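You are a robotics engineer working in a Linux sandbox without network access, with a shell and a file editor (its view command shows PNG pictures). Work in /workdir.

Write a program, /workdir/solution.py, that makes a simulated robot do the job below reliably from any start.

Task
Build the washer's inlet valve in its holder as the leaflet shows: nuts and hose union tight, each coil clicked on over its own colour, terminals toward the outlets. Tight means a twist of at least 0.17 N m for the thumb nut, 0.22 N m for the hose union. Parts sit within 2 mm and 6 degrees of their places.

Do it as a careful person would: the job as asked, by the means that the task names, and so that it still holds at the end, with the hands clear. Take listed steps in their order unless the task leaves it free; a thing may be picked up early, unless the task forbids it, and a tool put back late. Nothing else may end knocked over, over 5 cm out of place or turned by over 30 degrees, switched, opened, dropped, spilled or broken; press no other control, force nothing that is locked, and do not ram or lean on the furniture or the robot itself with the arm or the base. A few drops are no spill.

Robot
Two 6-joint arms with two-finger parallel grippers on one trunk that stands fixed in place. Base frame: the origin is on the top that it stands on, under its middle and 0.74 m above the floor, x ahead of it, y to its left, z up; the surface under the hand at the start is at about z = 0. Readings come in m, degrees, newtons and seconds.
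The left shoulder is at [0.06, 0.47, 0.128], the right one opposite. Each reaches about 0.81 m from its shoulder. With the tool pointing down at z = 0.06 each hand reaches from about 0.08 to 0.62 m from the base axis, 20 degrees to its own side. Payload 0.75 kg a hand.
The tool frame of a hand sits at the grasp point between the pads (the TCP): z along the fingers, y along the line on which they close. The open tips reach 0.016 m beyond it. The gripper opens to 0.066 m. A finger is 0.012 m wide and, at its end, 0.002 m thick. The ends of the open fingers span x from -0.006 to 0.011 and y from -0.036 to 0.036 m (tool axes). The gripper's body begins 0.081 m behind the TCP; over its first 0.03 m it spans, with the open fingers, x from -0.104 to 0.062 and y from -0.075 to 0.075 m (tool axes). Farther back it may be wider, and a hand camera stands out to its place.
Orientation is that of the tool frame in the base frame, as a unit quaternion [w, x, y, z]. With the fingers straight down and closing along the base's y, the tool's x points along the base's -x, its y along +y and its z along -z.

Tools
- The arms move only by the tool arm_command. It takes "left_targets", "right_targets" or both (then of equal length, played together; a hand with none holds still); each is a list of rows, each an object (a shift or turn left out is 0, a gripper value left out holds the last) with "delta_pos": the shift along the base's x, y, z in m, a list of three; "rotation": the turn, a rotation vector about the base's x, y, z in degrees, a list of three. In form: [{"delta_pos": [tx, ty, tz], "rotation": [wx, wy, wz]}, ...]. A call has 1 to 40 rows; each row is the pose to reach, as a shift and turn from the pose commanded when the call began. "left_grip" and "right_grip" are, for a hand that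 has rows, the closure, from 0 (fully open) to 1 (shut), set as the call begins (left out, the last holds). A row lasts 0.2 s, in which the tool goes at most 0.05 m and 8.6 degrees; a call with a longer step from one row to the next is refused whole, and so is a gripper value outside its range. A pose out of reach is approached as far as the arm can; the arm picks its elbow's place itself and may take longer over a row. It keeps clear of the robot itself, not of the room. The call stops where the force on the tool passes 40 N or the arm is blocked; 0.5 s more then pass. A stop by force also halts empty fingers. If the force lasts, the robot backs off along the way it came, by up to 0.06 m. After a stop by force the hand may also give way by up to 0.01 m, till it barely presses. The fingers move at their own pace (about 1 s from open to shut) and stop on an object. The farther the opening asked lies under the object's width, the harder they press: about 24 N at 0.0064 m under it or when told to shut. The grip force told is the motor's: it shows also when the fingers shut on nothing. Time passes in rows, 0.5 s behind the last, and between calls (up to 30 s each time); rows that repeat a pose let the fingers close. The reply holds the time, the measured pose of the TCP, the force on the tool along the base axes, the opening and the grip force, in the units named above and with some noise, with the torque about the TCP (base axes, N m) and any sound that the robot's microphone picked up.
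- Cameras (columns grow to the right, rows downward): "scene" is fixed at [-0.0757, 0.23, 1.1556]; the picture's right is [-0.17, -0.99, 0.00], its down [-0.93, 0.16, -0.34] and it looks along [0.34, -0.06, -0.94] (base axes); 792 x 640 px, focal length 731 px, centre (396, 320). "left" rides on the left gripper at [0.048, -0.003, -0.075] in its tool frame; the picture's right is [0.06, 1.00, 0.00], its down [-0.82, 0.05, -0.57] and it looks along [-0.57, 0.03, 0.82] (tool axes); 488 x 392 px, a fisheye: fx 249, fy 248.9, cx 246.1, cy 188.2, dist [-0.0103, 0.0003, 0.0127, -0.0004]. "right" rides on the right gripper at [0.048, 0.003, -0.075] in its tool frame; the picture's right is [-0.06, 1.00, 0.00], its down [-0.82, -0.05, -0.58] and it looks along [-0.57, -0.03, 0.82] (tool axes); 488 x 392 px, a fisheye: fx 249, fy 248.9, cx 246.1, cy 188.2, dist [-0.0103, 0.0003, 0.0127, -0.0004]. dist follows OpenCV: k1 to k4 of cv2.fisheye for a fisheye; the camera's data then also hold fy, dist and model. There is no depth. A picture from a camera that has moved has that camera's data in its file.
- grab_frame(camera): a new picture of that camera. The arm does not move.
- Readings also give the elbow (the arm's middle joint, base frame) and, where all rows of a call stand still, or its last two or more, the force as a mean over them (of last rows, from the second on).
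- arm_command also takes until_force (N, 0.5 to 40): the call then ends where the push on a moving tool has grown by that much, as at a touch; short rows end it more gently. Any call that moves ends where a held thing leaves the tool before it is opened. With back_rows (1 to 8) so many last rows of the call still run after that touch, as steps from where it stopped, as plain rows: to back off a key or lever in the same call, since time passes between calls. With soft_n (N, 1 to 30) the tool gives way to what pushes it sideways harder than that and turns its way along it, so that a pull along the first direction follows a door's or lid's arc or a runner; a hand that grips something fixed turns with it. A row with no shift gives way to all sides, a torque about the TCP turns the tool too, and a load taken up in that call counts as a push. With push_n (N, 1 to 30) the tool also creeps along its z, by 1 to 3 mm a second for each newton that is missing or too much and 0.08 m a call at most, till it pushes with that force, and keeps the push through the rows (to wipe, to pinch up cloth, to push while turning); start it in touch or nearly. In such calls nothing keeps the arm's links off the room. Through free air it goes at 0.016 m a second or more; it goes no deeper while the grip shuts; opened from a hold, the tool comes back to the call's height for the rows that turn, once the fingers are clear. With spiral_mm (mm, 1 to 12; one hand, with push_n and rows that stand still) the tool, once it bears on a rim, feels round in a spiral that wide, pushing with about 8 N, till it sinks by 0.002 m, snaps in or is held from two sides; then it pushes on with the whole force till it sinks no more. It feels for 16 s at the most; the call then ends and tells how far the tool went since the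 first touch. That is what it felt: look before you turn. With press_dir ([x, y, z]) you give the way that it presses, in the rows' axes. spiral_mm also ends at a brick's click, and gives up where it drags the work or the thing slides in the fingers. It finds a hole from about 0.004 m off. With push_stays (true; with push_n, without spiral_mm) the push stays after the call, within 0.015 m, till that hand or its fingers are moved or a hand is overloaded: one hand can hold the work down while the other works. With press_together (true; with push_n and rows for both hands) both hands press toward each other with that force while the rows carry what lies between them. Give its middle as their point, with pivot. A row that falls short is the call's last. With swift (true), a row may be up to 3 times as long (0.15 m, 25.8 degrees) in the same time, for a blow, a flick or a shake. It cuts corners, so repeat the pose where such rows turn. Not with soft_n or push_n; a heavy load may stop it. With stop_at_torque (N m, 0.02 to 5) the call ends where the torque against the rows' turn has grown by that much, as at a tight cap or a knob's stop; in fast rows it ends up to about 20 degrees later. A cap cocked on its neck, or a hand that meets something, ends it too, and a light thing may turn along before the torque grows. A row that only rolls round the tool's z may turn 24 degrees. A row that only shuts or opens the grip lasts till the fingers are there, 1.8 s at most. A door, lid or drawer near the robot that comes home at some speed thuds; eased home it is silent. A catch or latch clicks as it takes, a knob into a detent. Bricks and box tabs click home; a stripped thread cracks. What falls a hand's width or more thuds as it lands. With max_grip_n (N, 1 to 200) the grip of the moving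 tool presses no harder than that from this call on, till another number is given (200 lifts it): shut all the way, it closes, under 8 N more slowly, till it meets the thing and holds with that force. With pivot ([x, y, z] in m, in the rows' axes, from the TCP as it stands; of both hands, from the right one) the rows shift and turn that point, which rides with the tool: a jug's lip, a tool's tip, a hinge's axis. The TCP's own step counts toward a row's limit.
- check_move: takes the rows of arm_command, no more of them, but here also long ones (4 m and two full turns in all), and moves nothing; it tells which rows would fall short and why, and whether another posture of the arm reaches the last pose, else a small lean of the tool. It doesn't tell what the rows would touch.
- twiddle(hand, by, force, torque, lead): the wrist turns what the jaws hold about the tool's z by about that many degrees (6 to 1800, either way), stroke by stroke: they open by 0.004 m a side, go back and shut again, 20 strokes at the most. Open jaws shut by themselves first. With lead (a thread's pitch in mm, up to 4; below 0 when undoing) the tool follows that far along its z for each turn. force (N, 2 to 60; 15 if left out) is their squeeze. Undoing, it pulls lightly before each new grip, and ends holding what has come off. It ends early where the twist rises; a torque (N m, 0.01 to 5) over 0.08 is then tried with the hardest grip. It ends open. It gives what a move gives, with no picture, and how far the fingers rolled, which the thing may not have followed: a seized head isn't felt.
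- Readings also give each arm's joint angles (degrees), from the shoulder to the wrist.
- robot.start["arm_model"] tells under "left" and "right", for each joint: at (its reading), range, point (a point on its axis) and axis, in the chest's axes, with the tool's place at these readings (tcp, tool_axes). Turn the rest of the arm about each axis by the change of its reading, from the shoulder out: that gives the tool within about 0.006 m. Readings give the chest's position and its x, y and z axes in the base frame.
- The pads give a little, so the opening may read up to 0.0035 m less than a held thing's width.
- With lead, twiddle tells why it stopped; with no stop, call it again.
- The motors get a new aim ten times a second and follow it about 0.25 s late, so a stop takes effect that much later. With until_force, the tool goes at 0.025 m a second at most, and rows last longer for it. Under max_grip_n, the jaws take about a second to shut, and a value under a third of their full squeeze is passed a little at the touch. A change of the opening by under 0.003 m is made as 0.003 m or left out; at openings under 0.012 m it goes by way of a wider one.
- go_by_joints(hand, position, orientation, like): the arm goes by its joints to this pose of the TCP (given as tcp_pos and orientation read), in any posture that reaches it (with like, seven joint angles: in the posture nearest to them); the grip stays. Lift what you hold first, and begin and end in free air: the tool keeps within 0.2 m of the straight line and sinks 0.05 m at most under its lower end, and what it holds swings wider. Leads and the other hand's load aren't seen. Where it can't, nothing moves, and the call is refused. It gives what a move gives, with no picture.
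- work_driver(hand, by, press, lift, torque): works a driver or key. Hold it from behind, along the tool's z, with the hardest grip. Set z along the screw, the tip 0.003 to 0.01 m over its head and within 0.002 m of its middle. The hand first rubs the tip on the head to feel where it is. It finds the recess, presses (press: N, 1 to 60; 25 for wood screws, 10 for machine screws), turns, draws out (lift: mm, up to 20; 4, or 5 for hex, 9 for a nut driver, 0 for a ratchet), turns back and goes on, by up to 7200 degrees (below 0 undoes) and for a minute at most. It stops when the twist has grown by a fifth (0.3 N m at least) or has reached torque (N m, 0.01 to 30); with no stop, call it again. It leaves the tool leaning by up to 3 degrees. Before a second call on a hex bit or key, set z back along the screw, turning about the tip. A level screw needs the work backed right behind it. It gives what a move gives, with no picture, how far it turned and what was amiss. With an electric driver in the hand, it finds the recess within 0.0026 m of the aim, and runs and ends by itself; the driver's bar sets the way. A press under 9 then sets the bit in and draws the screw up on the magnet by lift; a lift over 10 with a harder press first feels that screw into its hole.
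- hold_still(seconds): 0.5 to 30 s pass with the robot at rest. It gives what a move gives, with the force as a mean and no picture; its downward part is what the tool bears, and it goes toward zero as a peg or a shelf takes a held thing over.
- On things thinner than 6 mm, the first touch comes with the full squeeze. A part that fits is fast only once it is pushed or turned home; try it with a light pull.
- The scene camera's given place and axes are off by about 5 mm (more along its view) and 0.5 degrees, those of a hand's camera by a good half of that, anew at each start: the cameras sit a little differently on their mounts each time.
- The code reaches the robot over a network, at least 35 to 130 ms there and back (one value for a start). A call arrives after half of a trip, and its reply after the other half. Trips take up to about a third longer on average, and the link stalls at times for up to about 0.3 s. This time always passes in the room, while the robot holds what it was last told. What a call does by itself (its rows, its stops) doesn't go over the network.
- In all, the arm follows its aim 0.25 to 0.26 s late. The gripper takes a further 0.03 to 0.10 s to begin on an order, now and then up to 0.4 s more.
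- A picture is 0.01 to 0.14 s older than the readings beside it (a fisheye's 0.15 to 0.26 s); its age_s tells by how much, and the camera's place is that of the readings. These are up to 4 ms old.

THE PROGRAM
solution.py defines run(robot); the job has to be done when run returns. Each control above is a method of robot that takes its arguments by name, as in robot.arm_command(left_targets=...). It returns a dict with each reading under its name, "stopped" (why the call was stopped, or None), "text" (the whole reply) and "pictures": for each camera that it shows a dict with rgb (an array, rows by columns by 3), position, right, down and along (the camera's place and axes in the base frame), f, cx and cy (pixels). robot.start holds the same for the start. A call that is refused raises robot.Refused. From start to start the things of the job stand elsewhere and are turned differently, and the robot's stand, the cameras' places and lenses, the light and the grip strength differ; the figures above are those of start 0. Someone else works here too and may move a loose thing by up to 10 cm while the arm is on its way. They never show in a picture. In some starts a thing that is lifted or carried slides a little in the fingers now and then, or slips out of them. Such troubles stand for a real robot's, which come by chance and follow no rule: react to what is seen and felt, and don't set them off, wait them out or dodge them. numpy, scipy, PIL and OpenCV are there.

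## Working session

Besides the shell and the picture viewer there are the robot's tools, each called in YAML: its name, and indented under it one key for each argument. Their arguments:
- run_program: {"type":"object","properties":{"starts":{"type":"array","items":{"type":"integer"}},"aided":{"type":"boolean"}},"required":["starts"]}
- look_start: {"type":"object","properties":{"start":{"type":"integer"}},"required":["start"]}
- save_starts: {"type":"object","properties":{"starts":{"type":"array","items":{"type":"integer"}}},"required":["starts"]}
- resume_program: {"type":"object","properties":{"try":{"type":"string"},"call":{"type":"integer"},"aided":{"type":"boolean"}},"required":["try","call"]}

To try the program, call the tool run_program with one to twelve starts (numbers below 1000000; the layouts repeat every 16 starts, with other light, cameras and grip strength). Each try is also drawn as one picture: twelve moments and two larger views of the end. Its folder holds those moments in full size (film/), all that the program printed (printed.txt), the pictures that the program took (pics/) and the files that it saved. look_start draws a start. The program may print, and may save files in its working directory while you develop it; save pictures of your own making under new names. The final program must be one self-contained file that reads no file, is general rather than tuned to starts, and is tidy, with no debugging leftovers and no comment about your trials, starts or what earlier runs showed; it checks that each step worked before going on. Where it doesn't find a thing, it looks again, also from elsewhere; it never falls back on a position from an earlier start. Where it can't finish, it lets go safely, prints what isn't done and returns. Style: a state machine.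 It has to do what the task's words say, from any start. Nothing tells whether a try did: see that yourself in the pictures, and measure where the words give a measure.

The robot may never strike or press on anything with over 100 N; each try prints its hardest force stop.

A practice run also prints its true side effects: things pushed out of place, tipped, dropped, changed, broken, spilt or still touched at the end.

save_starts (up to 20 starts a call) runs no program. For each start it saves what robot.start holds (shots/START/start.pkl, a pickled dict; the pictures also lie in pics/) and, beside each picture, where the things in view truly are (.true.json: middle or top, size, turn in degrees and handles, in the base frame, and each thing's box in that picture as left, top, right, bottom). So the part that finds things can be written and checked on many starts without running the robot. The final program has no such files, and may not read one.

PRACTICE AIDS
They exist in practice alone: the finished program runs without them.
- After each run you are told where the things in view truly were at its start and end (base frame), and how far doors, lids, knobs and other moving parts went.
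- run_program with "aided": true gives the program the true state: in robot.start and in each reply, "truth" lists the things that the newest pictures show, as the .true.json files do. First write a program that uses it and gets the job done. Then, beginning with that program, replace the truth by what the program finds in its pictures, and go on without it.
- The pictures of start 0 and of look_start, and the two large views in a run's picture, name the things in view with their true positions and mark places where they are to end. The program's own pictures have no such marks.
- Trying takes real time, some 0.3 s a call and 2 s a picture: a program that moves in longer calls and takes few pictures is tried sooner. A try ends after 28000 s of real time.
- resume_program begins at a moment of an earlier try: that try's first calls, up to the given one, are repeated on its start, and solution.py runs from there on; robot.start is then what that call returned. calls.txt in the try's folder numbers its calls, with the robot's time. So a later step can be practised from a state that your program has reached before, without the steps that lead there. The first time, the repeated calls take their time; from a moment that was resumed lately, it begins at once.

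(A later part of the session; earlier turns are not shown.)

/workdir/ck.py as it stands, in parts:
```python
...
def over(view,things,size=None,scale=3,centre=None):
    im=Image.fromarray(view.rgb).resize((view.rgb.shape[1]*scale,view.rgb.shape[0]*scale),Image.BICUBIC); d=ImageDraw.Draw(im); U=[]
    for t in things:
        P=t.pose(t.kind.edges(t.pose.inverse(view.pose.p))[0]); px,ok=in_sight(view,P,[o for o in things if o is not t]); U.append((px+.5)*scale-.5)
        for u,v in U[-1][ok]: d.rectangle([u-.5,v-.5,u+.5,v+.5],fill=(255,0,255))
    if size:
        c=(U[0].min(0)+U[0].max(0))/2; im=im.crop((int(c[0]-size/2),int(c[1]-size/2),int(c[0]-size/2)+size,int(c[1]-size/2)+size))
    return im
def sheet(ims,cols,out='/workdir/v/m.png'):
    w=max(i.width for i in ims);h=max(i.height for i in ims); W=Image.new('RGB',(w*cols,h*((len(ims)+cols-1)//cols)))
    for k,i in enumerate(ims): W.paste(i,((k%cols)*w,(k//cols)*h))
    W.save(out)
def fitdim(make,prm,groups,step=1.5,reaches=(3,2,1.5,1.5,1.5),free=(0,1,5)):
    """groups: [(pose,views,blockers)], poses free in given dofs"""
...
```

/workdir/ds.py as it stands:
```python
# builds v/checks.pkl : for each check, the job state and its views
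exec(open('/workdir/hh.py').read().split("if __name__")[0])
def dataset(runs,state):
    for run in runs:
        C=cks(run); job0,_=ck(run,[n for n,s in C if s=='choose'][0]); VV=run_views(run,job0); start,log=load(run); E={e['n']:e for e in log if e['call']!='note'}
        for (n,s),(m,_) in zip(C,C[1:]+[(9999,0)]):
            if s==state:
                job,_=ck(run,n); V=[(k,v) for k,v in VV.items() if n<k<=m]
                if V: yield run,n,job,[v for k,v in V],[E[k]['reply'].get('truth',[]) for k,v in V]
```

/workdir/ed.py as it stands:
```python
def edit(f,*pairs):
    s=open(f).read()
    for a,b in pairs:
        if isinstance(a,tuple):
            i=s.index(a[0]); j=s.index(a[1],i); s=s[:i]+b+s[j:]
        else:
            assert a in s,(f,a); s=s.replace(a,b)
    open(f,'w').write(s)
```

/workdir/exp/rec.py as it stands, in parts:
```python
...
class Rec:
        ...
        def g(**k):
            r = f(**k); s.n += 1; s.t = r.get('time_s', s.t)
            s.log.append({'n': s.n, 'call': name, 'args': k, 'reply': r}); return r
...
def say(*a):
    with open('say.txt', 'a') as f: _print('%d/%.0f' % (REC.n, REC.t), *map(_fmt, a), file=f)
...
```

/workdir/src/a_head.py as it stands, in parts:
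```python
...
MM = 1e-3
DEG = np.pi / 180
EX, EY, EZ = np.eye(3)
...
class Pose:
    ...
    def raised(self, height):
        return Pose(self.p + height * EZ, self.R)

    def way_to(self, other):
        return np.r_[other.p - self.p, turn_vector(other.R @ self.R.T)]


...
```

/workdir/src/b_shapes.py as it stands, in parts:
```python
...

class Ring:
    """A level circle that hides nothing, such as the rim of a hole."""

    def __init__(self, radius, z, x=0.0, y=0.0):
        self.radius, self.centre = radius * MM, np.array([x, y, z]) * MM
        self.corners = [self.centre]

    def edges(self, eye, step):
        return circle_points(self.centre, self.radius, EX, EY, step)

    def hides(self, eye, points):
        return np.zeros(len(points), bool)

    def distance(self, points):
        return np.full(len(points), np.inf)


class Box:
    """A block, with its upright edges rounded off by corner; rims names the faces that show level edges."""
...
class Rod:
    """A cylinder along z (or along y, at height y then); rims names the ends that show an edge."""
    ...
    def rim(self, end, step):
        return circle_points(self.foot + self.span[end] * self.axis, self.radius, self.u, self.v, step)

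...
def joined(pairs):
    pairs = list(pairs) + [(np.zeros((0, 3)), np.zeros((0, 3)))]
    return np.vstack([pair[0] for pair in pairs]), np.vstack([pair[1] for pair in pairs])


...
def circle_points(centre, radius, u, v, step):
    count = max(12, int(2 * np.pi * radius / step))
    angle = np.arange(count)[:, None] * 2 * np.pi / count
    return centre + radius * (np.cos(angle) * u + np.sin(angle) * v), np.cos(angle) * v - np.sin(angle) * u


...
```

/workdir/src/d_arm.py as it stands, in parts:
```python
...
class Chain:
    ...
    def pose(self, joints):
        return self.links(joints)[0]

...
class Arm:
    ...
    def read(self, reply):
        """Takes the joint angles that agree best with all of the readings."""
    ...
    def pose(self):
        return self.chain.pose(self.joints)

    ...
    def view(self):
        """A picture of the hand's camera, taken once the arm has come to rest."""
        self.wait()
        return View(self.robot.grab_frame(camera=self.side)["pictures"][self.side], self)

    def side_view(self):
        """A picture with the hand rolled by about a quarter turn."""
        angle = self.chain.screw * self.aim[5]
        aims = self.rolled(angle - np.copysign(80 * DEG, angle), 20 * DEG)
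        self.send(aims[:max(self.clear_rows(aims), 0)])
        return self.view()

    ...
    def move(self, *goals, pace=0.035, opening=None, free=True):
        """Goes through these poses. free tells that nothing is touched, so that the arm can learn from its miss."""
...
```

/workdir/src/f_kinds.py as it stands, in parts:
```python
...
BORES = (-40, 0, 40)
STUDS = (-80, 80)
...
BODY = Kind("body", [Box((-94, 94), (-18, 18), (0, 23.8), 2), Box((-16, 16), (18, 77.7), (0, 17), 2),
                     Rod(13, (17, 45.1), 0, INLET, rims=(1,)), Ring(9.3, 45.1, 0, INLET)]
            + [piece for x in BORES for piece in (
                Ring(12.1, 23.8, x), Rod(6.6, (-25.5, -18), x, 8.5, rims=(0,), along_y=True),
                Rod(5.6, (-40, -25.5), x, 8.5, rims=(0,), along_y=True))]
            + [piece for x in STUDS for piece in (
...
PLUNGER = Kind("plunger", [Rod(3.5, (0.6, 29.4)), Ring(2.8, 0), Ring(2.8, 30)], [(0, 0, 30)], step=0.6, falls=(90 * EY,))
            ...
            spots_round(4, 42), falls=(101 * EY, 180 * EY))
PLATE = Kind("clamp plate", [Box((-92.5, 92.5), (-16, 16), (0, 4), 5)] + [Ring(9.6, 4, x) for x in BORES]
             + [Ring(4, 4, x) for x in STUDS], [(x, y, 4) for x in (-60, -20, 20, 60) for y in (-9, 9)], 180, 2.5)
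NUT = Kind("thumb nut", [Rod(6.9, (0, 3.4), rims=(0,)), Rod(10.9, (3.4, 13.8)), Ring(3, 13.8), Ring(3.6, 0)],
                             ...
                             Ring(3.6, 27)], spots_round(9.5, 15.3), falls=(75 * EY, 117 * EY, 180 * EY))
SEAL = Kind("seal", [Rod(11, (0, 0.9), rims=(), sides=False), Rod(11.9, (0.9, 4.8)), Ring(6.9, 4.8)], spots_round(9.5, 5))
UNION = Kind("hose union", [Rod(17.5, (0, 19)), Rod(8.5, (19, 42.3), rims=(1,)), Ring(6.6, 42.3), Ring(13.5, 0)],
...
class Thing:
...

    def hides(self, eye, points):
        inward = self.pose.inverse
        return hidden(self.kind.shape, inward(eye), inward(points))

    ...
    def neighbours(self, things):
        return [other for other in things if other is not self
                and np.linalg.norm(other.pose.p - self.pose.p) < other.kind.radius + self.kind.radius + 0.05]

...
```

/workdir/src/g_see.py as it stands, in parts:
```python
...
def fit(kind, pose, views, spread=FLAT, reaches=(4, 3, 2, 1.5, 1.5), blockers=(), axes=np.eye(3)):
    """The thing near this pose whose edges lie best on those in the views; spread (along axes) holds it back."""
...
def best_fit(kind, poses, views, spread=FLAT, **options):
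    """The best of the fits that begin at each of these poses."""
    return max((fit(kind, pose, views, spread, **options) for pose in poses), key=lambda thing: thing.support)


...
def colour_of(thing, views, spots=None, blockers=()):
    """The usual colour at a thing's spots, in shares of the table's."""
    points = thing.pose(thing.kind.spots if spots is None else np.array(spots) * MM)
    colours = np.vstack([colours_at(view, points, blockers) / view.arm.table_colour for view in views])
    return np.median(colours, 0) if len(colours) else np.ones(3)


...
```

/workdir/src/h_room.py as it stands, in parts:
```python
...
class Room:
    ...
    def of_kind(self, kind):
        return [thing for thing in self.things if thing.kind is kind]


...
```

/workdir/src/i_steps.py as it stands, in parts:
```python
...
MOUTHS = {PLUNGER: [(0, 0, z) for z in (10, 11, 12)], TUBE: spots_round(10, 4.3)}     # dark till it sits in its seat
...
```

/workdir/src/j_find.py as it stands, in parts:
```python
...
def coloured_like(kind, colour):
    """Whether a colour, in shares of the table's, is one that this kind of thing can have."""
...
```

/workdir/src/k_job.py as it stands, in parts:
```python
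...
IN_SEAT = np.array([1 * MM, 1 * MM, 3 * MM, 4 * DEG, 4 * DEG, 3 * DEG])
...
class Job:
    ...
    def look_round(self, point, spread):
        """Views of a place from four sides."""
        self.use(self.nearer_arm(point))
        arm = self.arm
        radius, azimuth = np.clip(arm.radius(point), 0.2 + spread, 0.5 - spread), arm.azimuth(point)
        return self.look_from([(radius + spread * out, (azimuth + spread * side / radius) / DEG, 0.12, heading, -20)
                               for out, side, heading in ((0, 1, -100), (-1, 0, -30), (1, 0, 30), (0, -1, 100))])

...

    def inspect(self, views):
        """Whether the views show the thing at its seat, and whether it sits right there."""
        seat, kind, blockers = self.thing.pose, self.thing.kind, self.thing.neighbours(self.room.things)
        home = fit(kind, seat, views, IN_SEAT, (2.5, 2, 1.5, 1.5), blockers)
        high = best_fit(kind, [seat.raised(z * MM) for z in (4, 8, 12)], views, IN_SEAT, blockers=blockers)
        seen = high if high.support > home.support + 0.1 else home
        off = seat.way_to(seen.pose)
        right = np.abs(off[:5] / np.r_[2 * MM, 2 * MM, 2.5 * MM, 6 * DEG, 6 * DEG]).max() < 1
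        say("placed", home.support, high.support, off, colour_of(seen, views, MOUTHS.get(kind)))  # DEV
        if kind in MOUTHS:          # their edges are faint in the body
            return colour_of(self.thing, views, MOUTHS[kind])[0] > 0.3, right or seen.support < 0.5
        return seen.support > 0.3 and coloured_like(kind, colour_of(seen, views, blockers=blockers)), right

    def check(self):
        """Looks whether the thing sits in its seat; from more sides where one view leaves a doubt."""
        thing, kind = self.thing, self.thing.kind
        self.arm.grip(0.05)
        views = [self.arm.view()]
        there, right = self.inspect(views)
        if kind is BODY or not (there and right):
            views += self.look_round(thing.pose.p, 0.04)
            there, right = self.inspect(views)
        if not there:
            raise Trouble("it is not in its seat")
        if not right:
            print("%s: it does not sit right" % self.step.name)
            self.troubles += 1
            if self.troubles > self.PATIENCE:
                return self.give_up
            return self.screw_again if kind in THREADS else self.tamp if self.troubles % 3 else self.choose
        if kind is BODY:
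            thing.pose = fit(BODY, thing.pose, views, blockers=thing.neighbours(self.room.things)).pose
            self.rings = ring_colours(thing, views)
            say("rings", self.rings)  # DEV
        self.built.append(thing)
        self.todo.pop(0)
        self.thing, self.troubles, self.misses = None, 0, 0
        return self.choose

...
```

View /workdir/v/m.png

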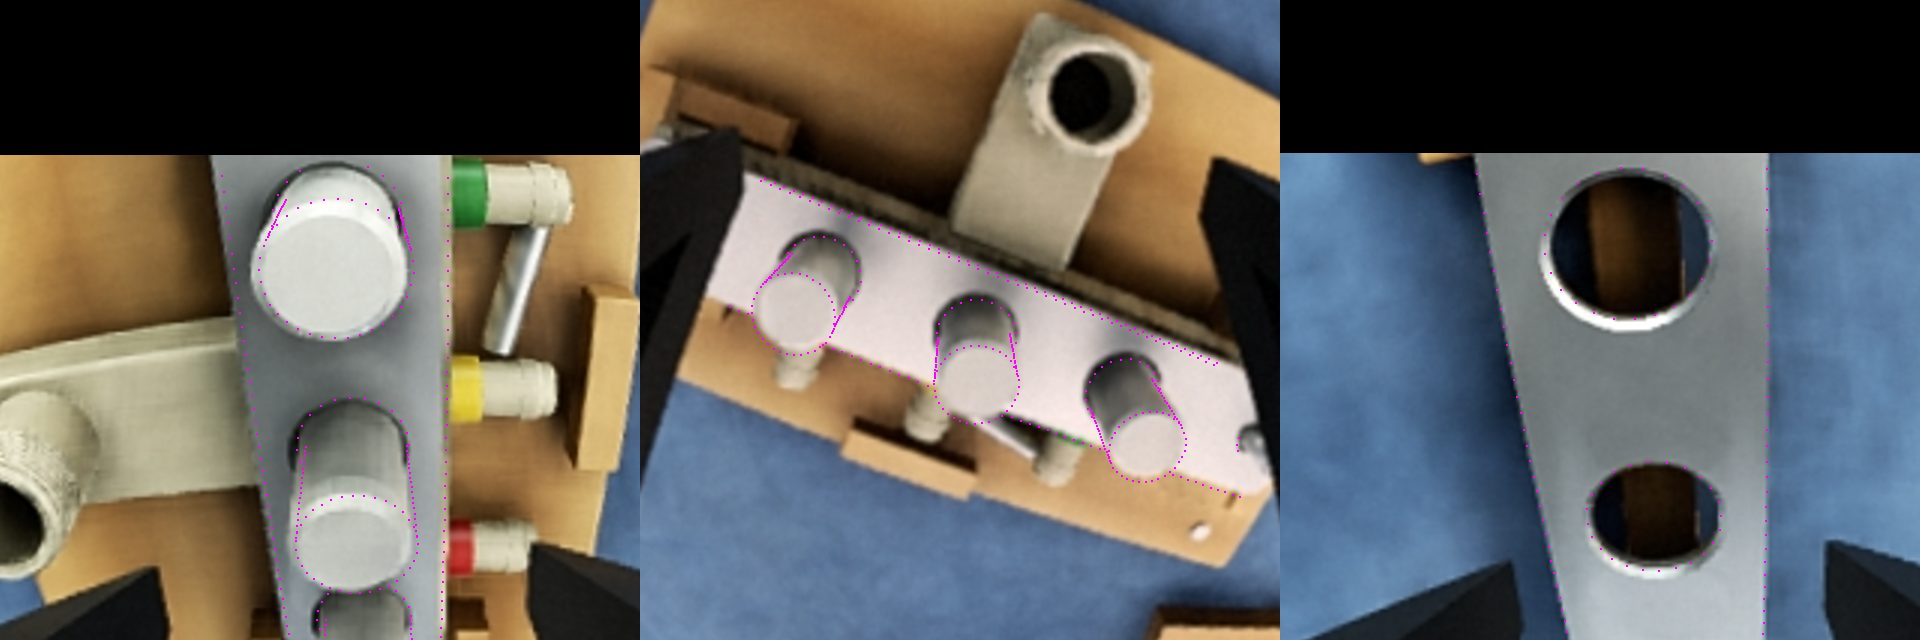

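```bash
cd /workdir; cat > t.py <<'E'
from ed import edit
edit('src/b_shapes.py',
(('class Ring:','    def hides(self, eye, points):\n        return np.zeros'),'''class Ring:
    """A level circle that hides nothing: the rim of a hole. A hole with a depth also shows its lower rim."""

    def __init__(self, radius, z, x=0.0, y=0.0, depth=0.0):
        self.radius, self.centre, self.depth = radius * MM, np.array([x, y, z]) * MM, depth * MM
        self.corners = [self.centre]

    def edges(self, eye, step):
        points, ways = circle_points(self.centre, self.radius, EX, EY, step)
        above = eye[2] - self.centre[2]
        if not self.depth or above <= 0:
            return points, ways
        lower = eye + (points - self.depth * EZ - eye) * above / (above + self.depth)       # as it shows in the mouth
        shown = np.linalg.norm(lower - self.centre, axis=1) < self.radius - 0.5 * MM
        return joined([(points, ways), (lower[shown], ways[shown])])

'''))
edit('src/f_kinds.py',('[Ring(9.6, 4, x) for x in BORES]','[Ring(9.6, 4, x, depth=4) for x in BORES]'),('[Ring(4, 4, x) for x in STUDS]','[Ring(4, 4, x, depth=4) for x in STUDS]'),
('Ring(6.9, 4.8)]','Ring(6.9, 4.8, depth=4.8)]'))
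edit('src/k_job.py',
(('    def inspect(self','        there, right = self.inspect(views)\n        if kind is BODY'),'''    def inspect(self, views):
        """Whether the views show the thing at its seat, and whether it sits right there."""
        seat, kind, blockers = self.thing.pose, self.thing.kind, self.thing.neighbours(self.room.things)
        if kind in MOUTHS:          # their edges are faint in the body, but what they cover is dark
            others = [thing for thing in self.built[1:] if np.hypot(*(thing.pose.p - seat.p)[:2]) > 10 * MM]
            say("covered", [colour_of(self.thing, [view], MOUTHS[kind], others)[0].round(2).item() for view in views])  # DEV
            return all(colour_of(self.thing, [view], MOUTHS[kind], others)[0] > 0.25 for view in views), True
        home = fit(kind, seat, views, IN_SEAT, (2.5, 2, 1.5, 1.5), blockers)
        high = best_fit(kind, [seat.raised(z * MM) for z in (4, 8, 12)], views, IN_SEAT, blockers=blockers)
        seen = high if high.support > home.support + 0.1 else home
        off = seat.way_to(seen.pose)
        say("placed", home.support, high.support, off, colour_of(seen, views))  # DEV
        return (seen.support > (0.3 if coloured_like(kind, colour_of(seen, views)) else 0.55),
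                np.abs(off[:5] / np.r_[2 * MM, 2 * MM, 2.5 * MM, 6 * DEG, 6 * DEG]).max() < 1)

    def check(self):
        """Looks whether the thing sits in its seat; from more sides where one view leaves a doubt."""
        arm, thing, kind = self.arm, self.thing, self.thing.kind
        arm.move(arm.pose.raised(12 * MM), opening=0.05)
        views = [arm.view()] + ([arm.side_view()] if kind is PLUNGER else [])
'''),
('''            views += self.look_round(thing.pose.p, 0.04)
''','''            views = self.look_round(thing.pose.p, 0.04) + views * (kind not in MOUTHS)
'''))
E
python3 t.py; cat > t2.py <<'E'
exec(open('/workdir/ds.py').read())
G=[];S=[]
for run in ('032_start39','028_start33','028_start34'):
    for r,n,job,V,T in dataset([run],'choose'):
        if job.todo[0].kind is PLATE and job.room.of_kind(PLATE)[0].pose.p[2]<.02: G.append((fit(PLATE,job.room.of_kind(PLATE)[0].pose,V[:1]).pose,V[:1],[]))
        if job.todo[0].kind is SEAL and job.room.of_kind(SEAL)[0].pose.p[2]<.01: S.append((fit(SEAL,job.room.of_kind(SEAL)[0].pose,V[:1]).pose,V[:1],[]))
print(len(G),len(S),[fit(PLATE,g[0],g[1]).support for g in G])
mk=lambda w,r,d,h:[Box((-92.5,92.5),(-w,w),(0,h),5)]+[Ring(r,h,x,depth=d) for x in BORES]+[Ring(4,h,x,depth=d) for x in STUDS]
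fitdim(mk,dict(w=16,r=9.6,d=4,h=4),G,2.5)
mk=lambda R,r,d:[Rod(11,(0,.9),rims=(),sides=False),Rod(R,(.9,4.8)),Ring(r,4.8,depth=d)]
fitdim(mk,dict(R=11.9,r=6.9,d=4.8),S[:4],free=(0,1))
sheet([over(g[1][0],[Thing(PLATE,fit(PLATE,g[0],g[1]).pose)],640,4) for g in G[:2]]+[over(g[1][0],[Thing(SEAL,fit(SEAL,g[0],g[1]).pose)],640,8) for g in S[:1]],3)
E
python3 t2.py
```

```text
3 7 [np.float64(0.6940343329807894), np.float64(0.6762972430112951), np.float64(0.6473903768276504)]
{'w': 16.02, 'r': 9.63, 'd': 3.3, 'h': 4.17} [array([ 488.99, -178.01,   14.24]), array([ 501.98, -102.42,   14.25]), array([ 573.01, -124.2 ,   14.49])]
{'R': 11.82, 'r': 6.85, 'd': 3.38} [array([138.02,   9.61,  -0.04]), array([138.6 ,   9.4 ,  -0.09]), array([139.19,   9.04,  -0.08]), array([138.76,   8.96,  -0.05])]
```

View /workdir/v/m.png

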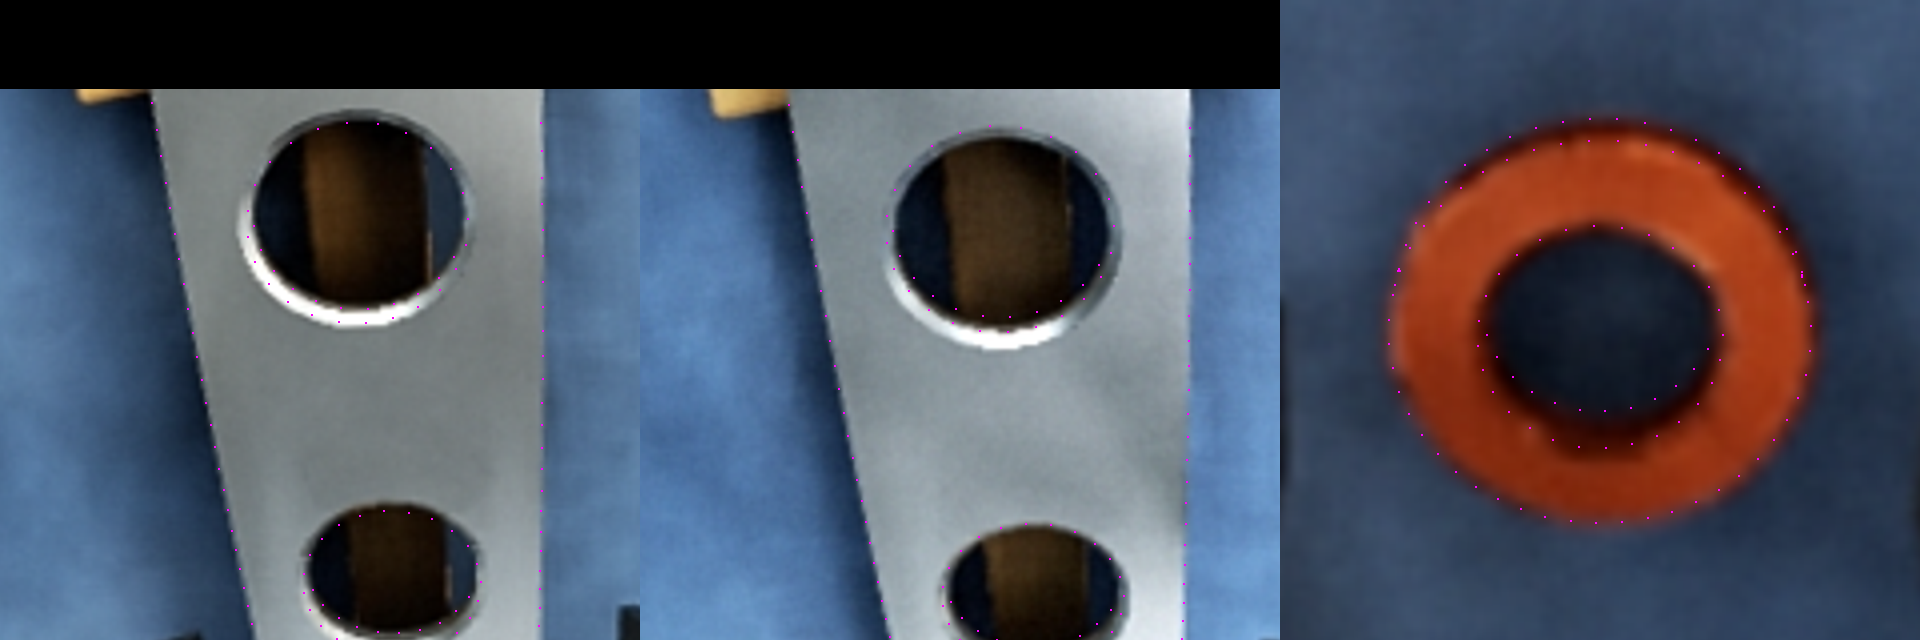

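```bash
cd /workdir && ls && wc -l src/*.py
```

```text
__pycache__
an.py
an5.py
ba.py
ba10.pkl
cal0.pkl
cal10.pkl
ck.py
close.pkl
dev.py
ds.py
ed.py
ef.py
ef2.py
ef3.py
ef4.py
errfit.py
exp
fs.py
geo.py
gm.py
hh.py
ih.py
kin.py
mk.sh
mont.py
mount0.pkl
off.py
pics
plot.py
rm.py
runs
sc.py
sfm.py
sfm0.pkl
sfm1.pkl
shots
show.py
solution.py
src
src_bak7
src_bak8
start0
sv.py
t.py
t2.py
t3.py
t4.py
t5.py
t6.py
t7.py
t8.py
tr.py
v
   77 src/a_head.py
  121 src/b_shapes.py
   77 src/c_view.py
  362 src/d_arm.py
  142 src/e_calib.py
  120 src/f_kinds.py
  161 src/g_see.py
  223 src/h_room.py
   52 src/i_steps.py
   62 src/j_find.py
  547 src/k_job.py
    4 src/z_run.py
 1948 total
```

```bash
cd /workdir && cat src/a_head.py src/b_shapes.py src/c_view.py
```

```text
"""Builds the washer's inlet valve in its holder."""
import copy
import re
from functools import cached_property
from itertools import product

import cv2
import numpy as np
from scipy.spatial.transform import Rotation

MM = 1e-3
DEG = np.pi / 180
EX, EY, EZ = np.eye(3)


# ---------------------------------------------------------------- geometry

def turn(vector):
    """Rotation matrix of a rotation vector in radians."""
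    return cv2.Rodrigues(np.asarray(vector, float))[0]


def turn_vector(matrix):
    return Rotation.from_matrix(matrix).as_rotvec()


def squared_up(matrix):
    u, _, v = np.linalg.svd(matrix)
    return u @ v


def unit(vector):
    return vector / np.linalg.norm(vector, axis=-1, keepdims=True)


def wrapped(angle, period=2 * np.pi):
    return (angle + period / 2) % period - period / 2


class Pose:
    """A place and its axes; a @ b chains poses, a(points) maps points out of the frame."""

    def __init__(self, p=(0, 0, 0), R=None):
        self.p = np.array(p, float)
        self.R = np.eye(3) if R is None else np.array(R, float)

    def __matmul__(self, other):
        return Pose(self.p + self.R @ other.p, self.R @ other.R)

    def __call__(self, points):
        return np.asarray(points) @ self.R.T + self.p

    @property
    def inverse(self):
        return Pose(-self.R.T @ self.p, self.R.T)

    @property
    def yaw(self):
        return np.arctan2(self.R[1, 0], self.R[0, 0])

    @property
    def tilt(self):
        return np.arccos(np.clip(self.R[2, 2], -1, 1))

    def moved(self, shift=(0, 0, 0), rotation=(0, 0, 0)):
        """Shifted, and turned about its own origin, along the outer axes."""
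        return Pose(self.p + shift, turn(rotation) @ self.R)

    def raised(self, height):
        return Pose(self.p + height * EZ, self.R)

    def way_to(self, other):
        return np.r_[other.p - self.p, turn_vector(other.R @ self.R.T)]


def upright(x, y, z=0.0, yaw=0.0):
    return Pose((x, y, z), turn(yaw * EZ))


# ---------------------------------------------------------------- shapes (given in mm)

class Ring:
    """A level circle that hides nothing: the rim of a hole. A hole with a depth also shows its lower rim."""

    def __init__(self, radius, z, x=0.0, y=0.0, depth=0.0):
        self.radius, self.centre, self.depth = radius * MM, np.array([x, y, z]) * MM, depth * MM
        self.corners = [self.centre]

    def edges(self, eye, step):
        points, ways = circle_points(self.centre, self.radius, EX, EY, step)
        above = eye[2] - self.centre[2]
        if not self.depth or above <= 0:
            return points, ways
        lower = eye + (points - self.depth * EZ - eye) * above / (above + self.depth)       # as it shows in the mouth
        shown = np.linalg.norm(lower - self.centre, axis=1) < self.radius - 0.5 * MM
        return joined([(points, ways), (lower[shown], ways[shown])])

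    def hides(self, eye, points):
        return np.zeros(len(points), bool)

    def distance(self, points):
        return np.full(len(points), np.inf)


class Box:
    """A block, with its upright edges rounded off by corner; rims names the faces that show level edges."""

    def __init__(self, xs, ys, zs, corner=0.0, rims=(0, 1)):
        self.low, self.high = np.sort(np.array([xs, ys, zs]) * MM, axis=1).T
        self.corner, self.rims = corner * MM, rims
        self.corners = list(product(*zip(self.low, self.high)))

    def edges(self, eye, step):
        (x0, y0, z0), (x1, y1, z1), trim = self.low, self.high, self.corner
        ends = [] if trim else [((x, y, z0), (x, y, z1)) for x in (x0, x1) for y in (y0, y1)]
        for z in np.array([z0, z1])[list(self.rims)]:
            ends += [((x0 + trim, y, z), (x1 - trim, y, z)) for y in (y0, y1)]
            ends += [((x, y0 + trim, z), (x, y1 - trim, z)) for x in (x0, x1)]
        return joined([line_points(np.array(start), np.array(end), step) for start, end in ends])

    def hides(self, eye, points):
        ray = points - eye + 1e-12
        a, b = (self.low + SKIN - eye) / ray, (self.high - SKIN - eye) / ray
        enter, leave = np.minimum(a, b).max(1), np.maximum(a, b).min(1)
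        return (enter < leave) & (enter < 1) & (leave > 0)

    def distance(self, points):
        return signed_distance(np.maximum(self.low - points, points - self.high))


class Rod:
    """A cylinder along z (or along y, at height y then); rims names the ends that show an edge."""

    def __init__(self, radius, span, x=0.0, y=0.0, rims=(0, 1), along_y=False, sides=True):
        self.radius, self.span, self.rims, self.sides = radius * MM, np.array(span) * MM, rims, sides
        self.u, self.v, self.axis = (EX, EZ, EY) if along_y else (EX, EY, EZ)
        self.foot = (x * self.u + y * self.v) * MM
        self.corners = joined(self.rim(end, 3 * MM) for end in (0, 1))[0]

    def rim(self, end, step):
        return circle_points(self.foot + self.span[end] * self.axis, self.radius, self.u, self.v, step)

    def edges(self, eye, step):
        found = [self.rim(end, step) for end in self.rims]
        a, b = (eye - self.foot) @ self.u, (eye - self.foot) @ self.v
        if self.sides and np.hypot(a, b) > 1.5 * self.radius:
            spread = np.arccos(self.radius / np.hypot(a, b))
            for angle in np.arctan2(b, a) + np.array([-spread, spread]):
                side = self.foot + self.radius * (np.cos(angle) * self.u + np.sin(angle) * self.v)
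                found.append(line_points(side + self.span[0] * self.axis, side + self.span[1] * self.axis, step))
        return joined(found)

    def hides(self, eye, points):
        axes = np.array([self.u, self.v, self.axis]).T
        start, ray = (eye - self.foot) @ axes, (points - eye) @ axes + 1e-12
        a, b = (ray[:, :2] ** 2).sum(1), ray[:, :2] @ start[:2]
        root = b * b - a * (start[:2] @ start[:2] - (self.radius - SKIN) ** 2)
        half = np.sqrt(np.maximum(root, 0))
        low, high = (self.span.min() + SKIN - start[2]) / ray[:, 2], (self.span.max() - SKIN - start[2]) / ray[:, 2]
        enter = np.maximum((-b - half) / a, np.minimum(low, high))
        leave = np.minimum((-b + half) / a, np.maximum(low, high))
        return (root > 0) & (enter < leave) & (enter < 1) & (leave > 0)

    def distance(self, points):
        u, v, along = np.array([self.u, self.v, self.axis]) @ (points - self.foot).T
        return signed_distance(np.c_[np.hypot(u, v) - self.radius, np.maximum(self.span[0] - along, along - self.span[1])])


SKIN = 0.05 * MM


def signed_distance(beyond):
    return np.linalg.norm(np.maximum(beyond, 0), axis=1) + np.minimum(beyond.max(1), 0)


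def joined(pairs):
    pairs = list(pairs) + [(np.zeros((0, 3)), np.zeros((0, 3)))]
    return np.vstack([pair[0] for pair in pairs]), np.vstack([pair[1] for pair in pairs])


def line_points(start, end, step):
    count = max(1, int(np.linalg.norm(end - start) / step + 0.377))
    share = (np.arange(count)[:, None] + 0.5) / count
    return start + share * (end - start), np.tile(unit(end - start), (count, 1))


def circle_points(centre, radius, u, v, step):
    count = max(12, int(2 * np.pi * radius / step))
    angle = np.arange(count)[:, None] * 2 * np.pi / count
    return centre + radius * (np.cos(angle) * u + np.sin(angle) * v), np.cos(angle) * v - np.sin(angle) * u


def hidden(shape, eye, points):
    """Which points (in the shape's frame) the shape hides from the eye."""
    mask = np.zeros(len(points), bool)
    for piece in shape:
        mask |= piece.hides(eye, points)
    return mask


# ---------------------------------------------------------------- pictures

def camera_pose(picture):
    return Pose(picture["position"], squared_up(np.array([picture["right"], picture["down"], picture["along"]]).T))


class Lens:
    """Maps between a fisheye's pixels and rays in the camera's frame."""

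    def __init__(self, picture):
        self.focal = np.array([picture["f"], picture["fy"]])
        self.centre = np.array([picture["cx"], picture["cy"]])
        self.dist = [float(k) for k in picture["dist"]]

    def stretch(self, angle):
        k, t = self.dist, angle * angle
        return 1 + t * (k[0] + t * (k[1] + t * (k[2] + t * k[3])))

    def pixels(self, points):
        off = np.hypot(points[..., 0], points[..., 1]) + 1e-12
        angle = np.minimum(np.arctan2(off, points[..., 2]), 1.5)
        return points[..., :2] * (angle * self.stretch(angle) / off)[..., None] * self.focal + self.centre

    def rays(self, pixels):
        flat = (np.asarray(pixels, float) - self.centre) / self.focal
        off = np.linalg.norm(flat, axis=-1, keepdims=True) + 1e-12
        angle = off
        for _ in range(8):
            angle = off / self.stretch(angle)
        return np.concatenate([flat * np.sin(angle) / off, np.cos(angle)], -1)


FINGER = ([(-0.6, 0, 16.5), (7.9, 0, 16.5), (7.9, 1.2, 16.5), (15.5, 23, -28), (15.5, 60, -28), (0, 70, -90),
           (-40, 0, -110), (-26.5, 6, -56), (-7, 0.3, -2)],
          [(27.5, 5.5, -46), (29.5, 21, -49), (27, 26, -56), (0, 50, -90), (0, 5.5, -90)])     # outlines, in mm


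class View:
    """A picture of a hand's camera, with the arm's readings at that time."""

    def __init__(self, picture, arm):
        self.arm, self.joints, self.opening = arm, arm.joints, arm.opening
        self.lens, self.rgb = Lens(picture), picture["rgb"]
        self.place()

    def place(self):
        """Works out where the camera truly was, by the arm's present calibration."""
        self.tool = self.arm.chain.pose(self.joints)
        self.pose = self.tool @ self.arm.mount
        self.__dict__.pop("clear", None)

    @cached_property
    def image(self):
        return cv2.GaussianBlur(self.rgb.astype(np.float32), (0, 0), 0.6)

    @cached_property
    def clear(self):
        """1 where neither a finger nor the lens's rim hides the scene."""
        mask = np.zeros(self.rgb.shape[:2], np.uint8)
        cv2.circle(mask, tuple(int(c) for c in self.lens.centre), int(1.04 * self.lens.focal[0]), 1, -1)
        for outline in FINGER:
            corners = np.array(outline) * MM + (0, self.opening / 2, 0)
            points = np.vstack([line_points(a, b, 3 * MM)[0] for a, b in zip(corners, np.roll(corners, -1, 0))])
            for side in (-1, 1):
                pixels = self.lens.pixels(self.arm.mount.inverse(points * (1, side, 1)))
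                cv2.fillPoly(mask, [pixels.round().astype(np.int32)], 0)
        return cv2.erode(mask, np.ones((7, 7)), borderValue=0).astype(np.float32)

    def pixels(self, points):
        return self.lens.pixels((np.asarray(points) - self.pose.p) @ self.pose.R)


def sample(image, pixels, how=cv2.INTER_LINEAR):
    """An image's values at a table of pixels (rows by columns by 2)."""
    return cv2.remap(image, pixels.astype(np.float32), None, how)
```

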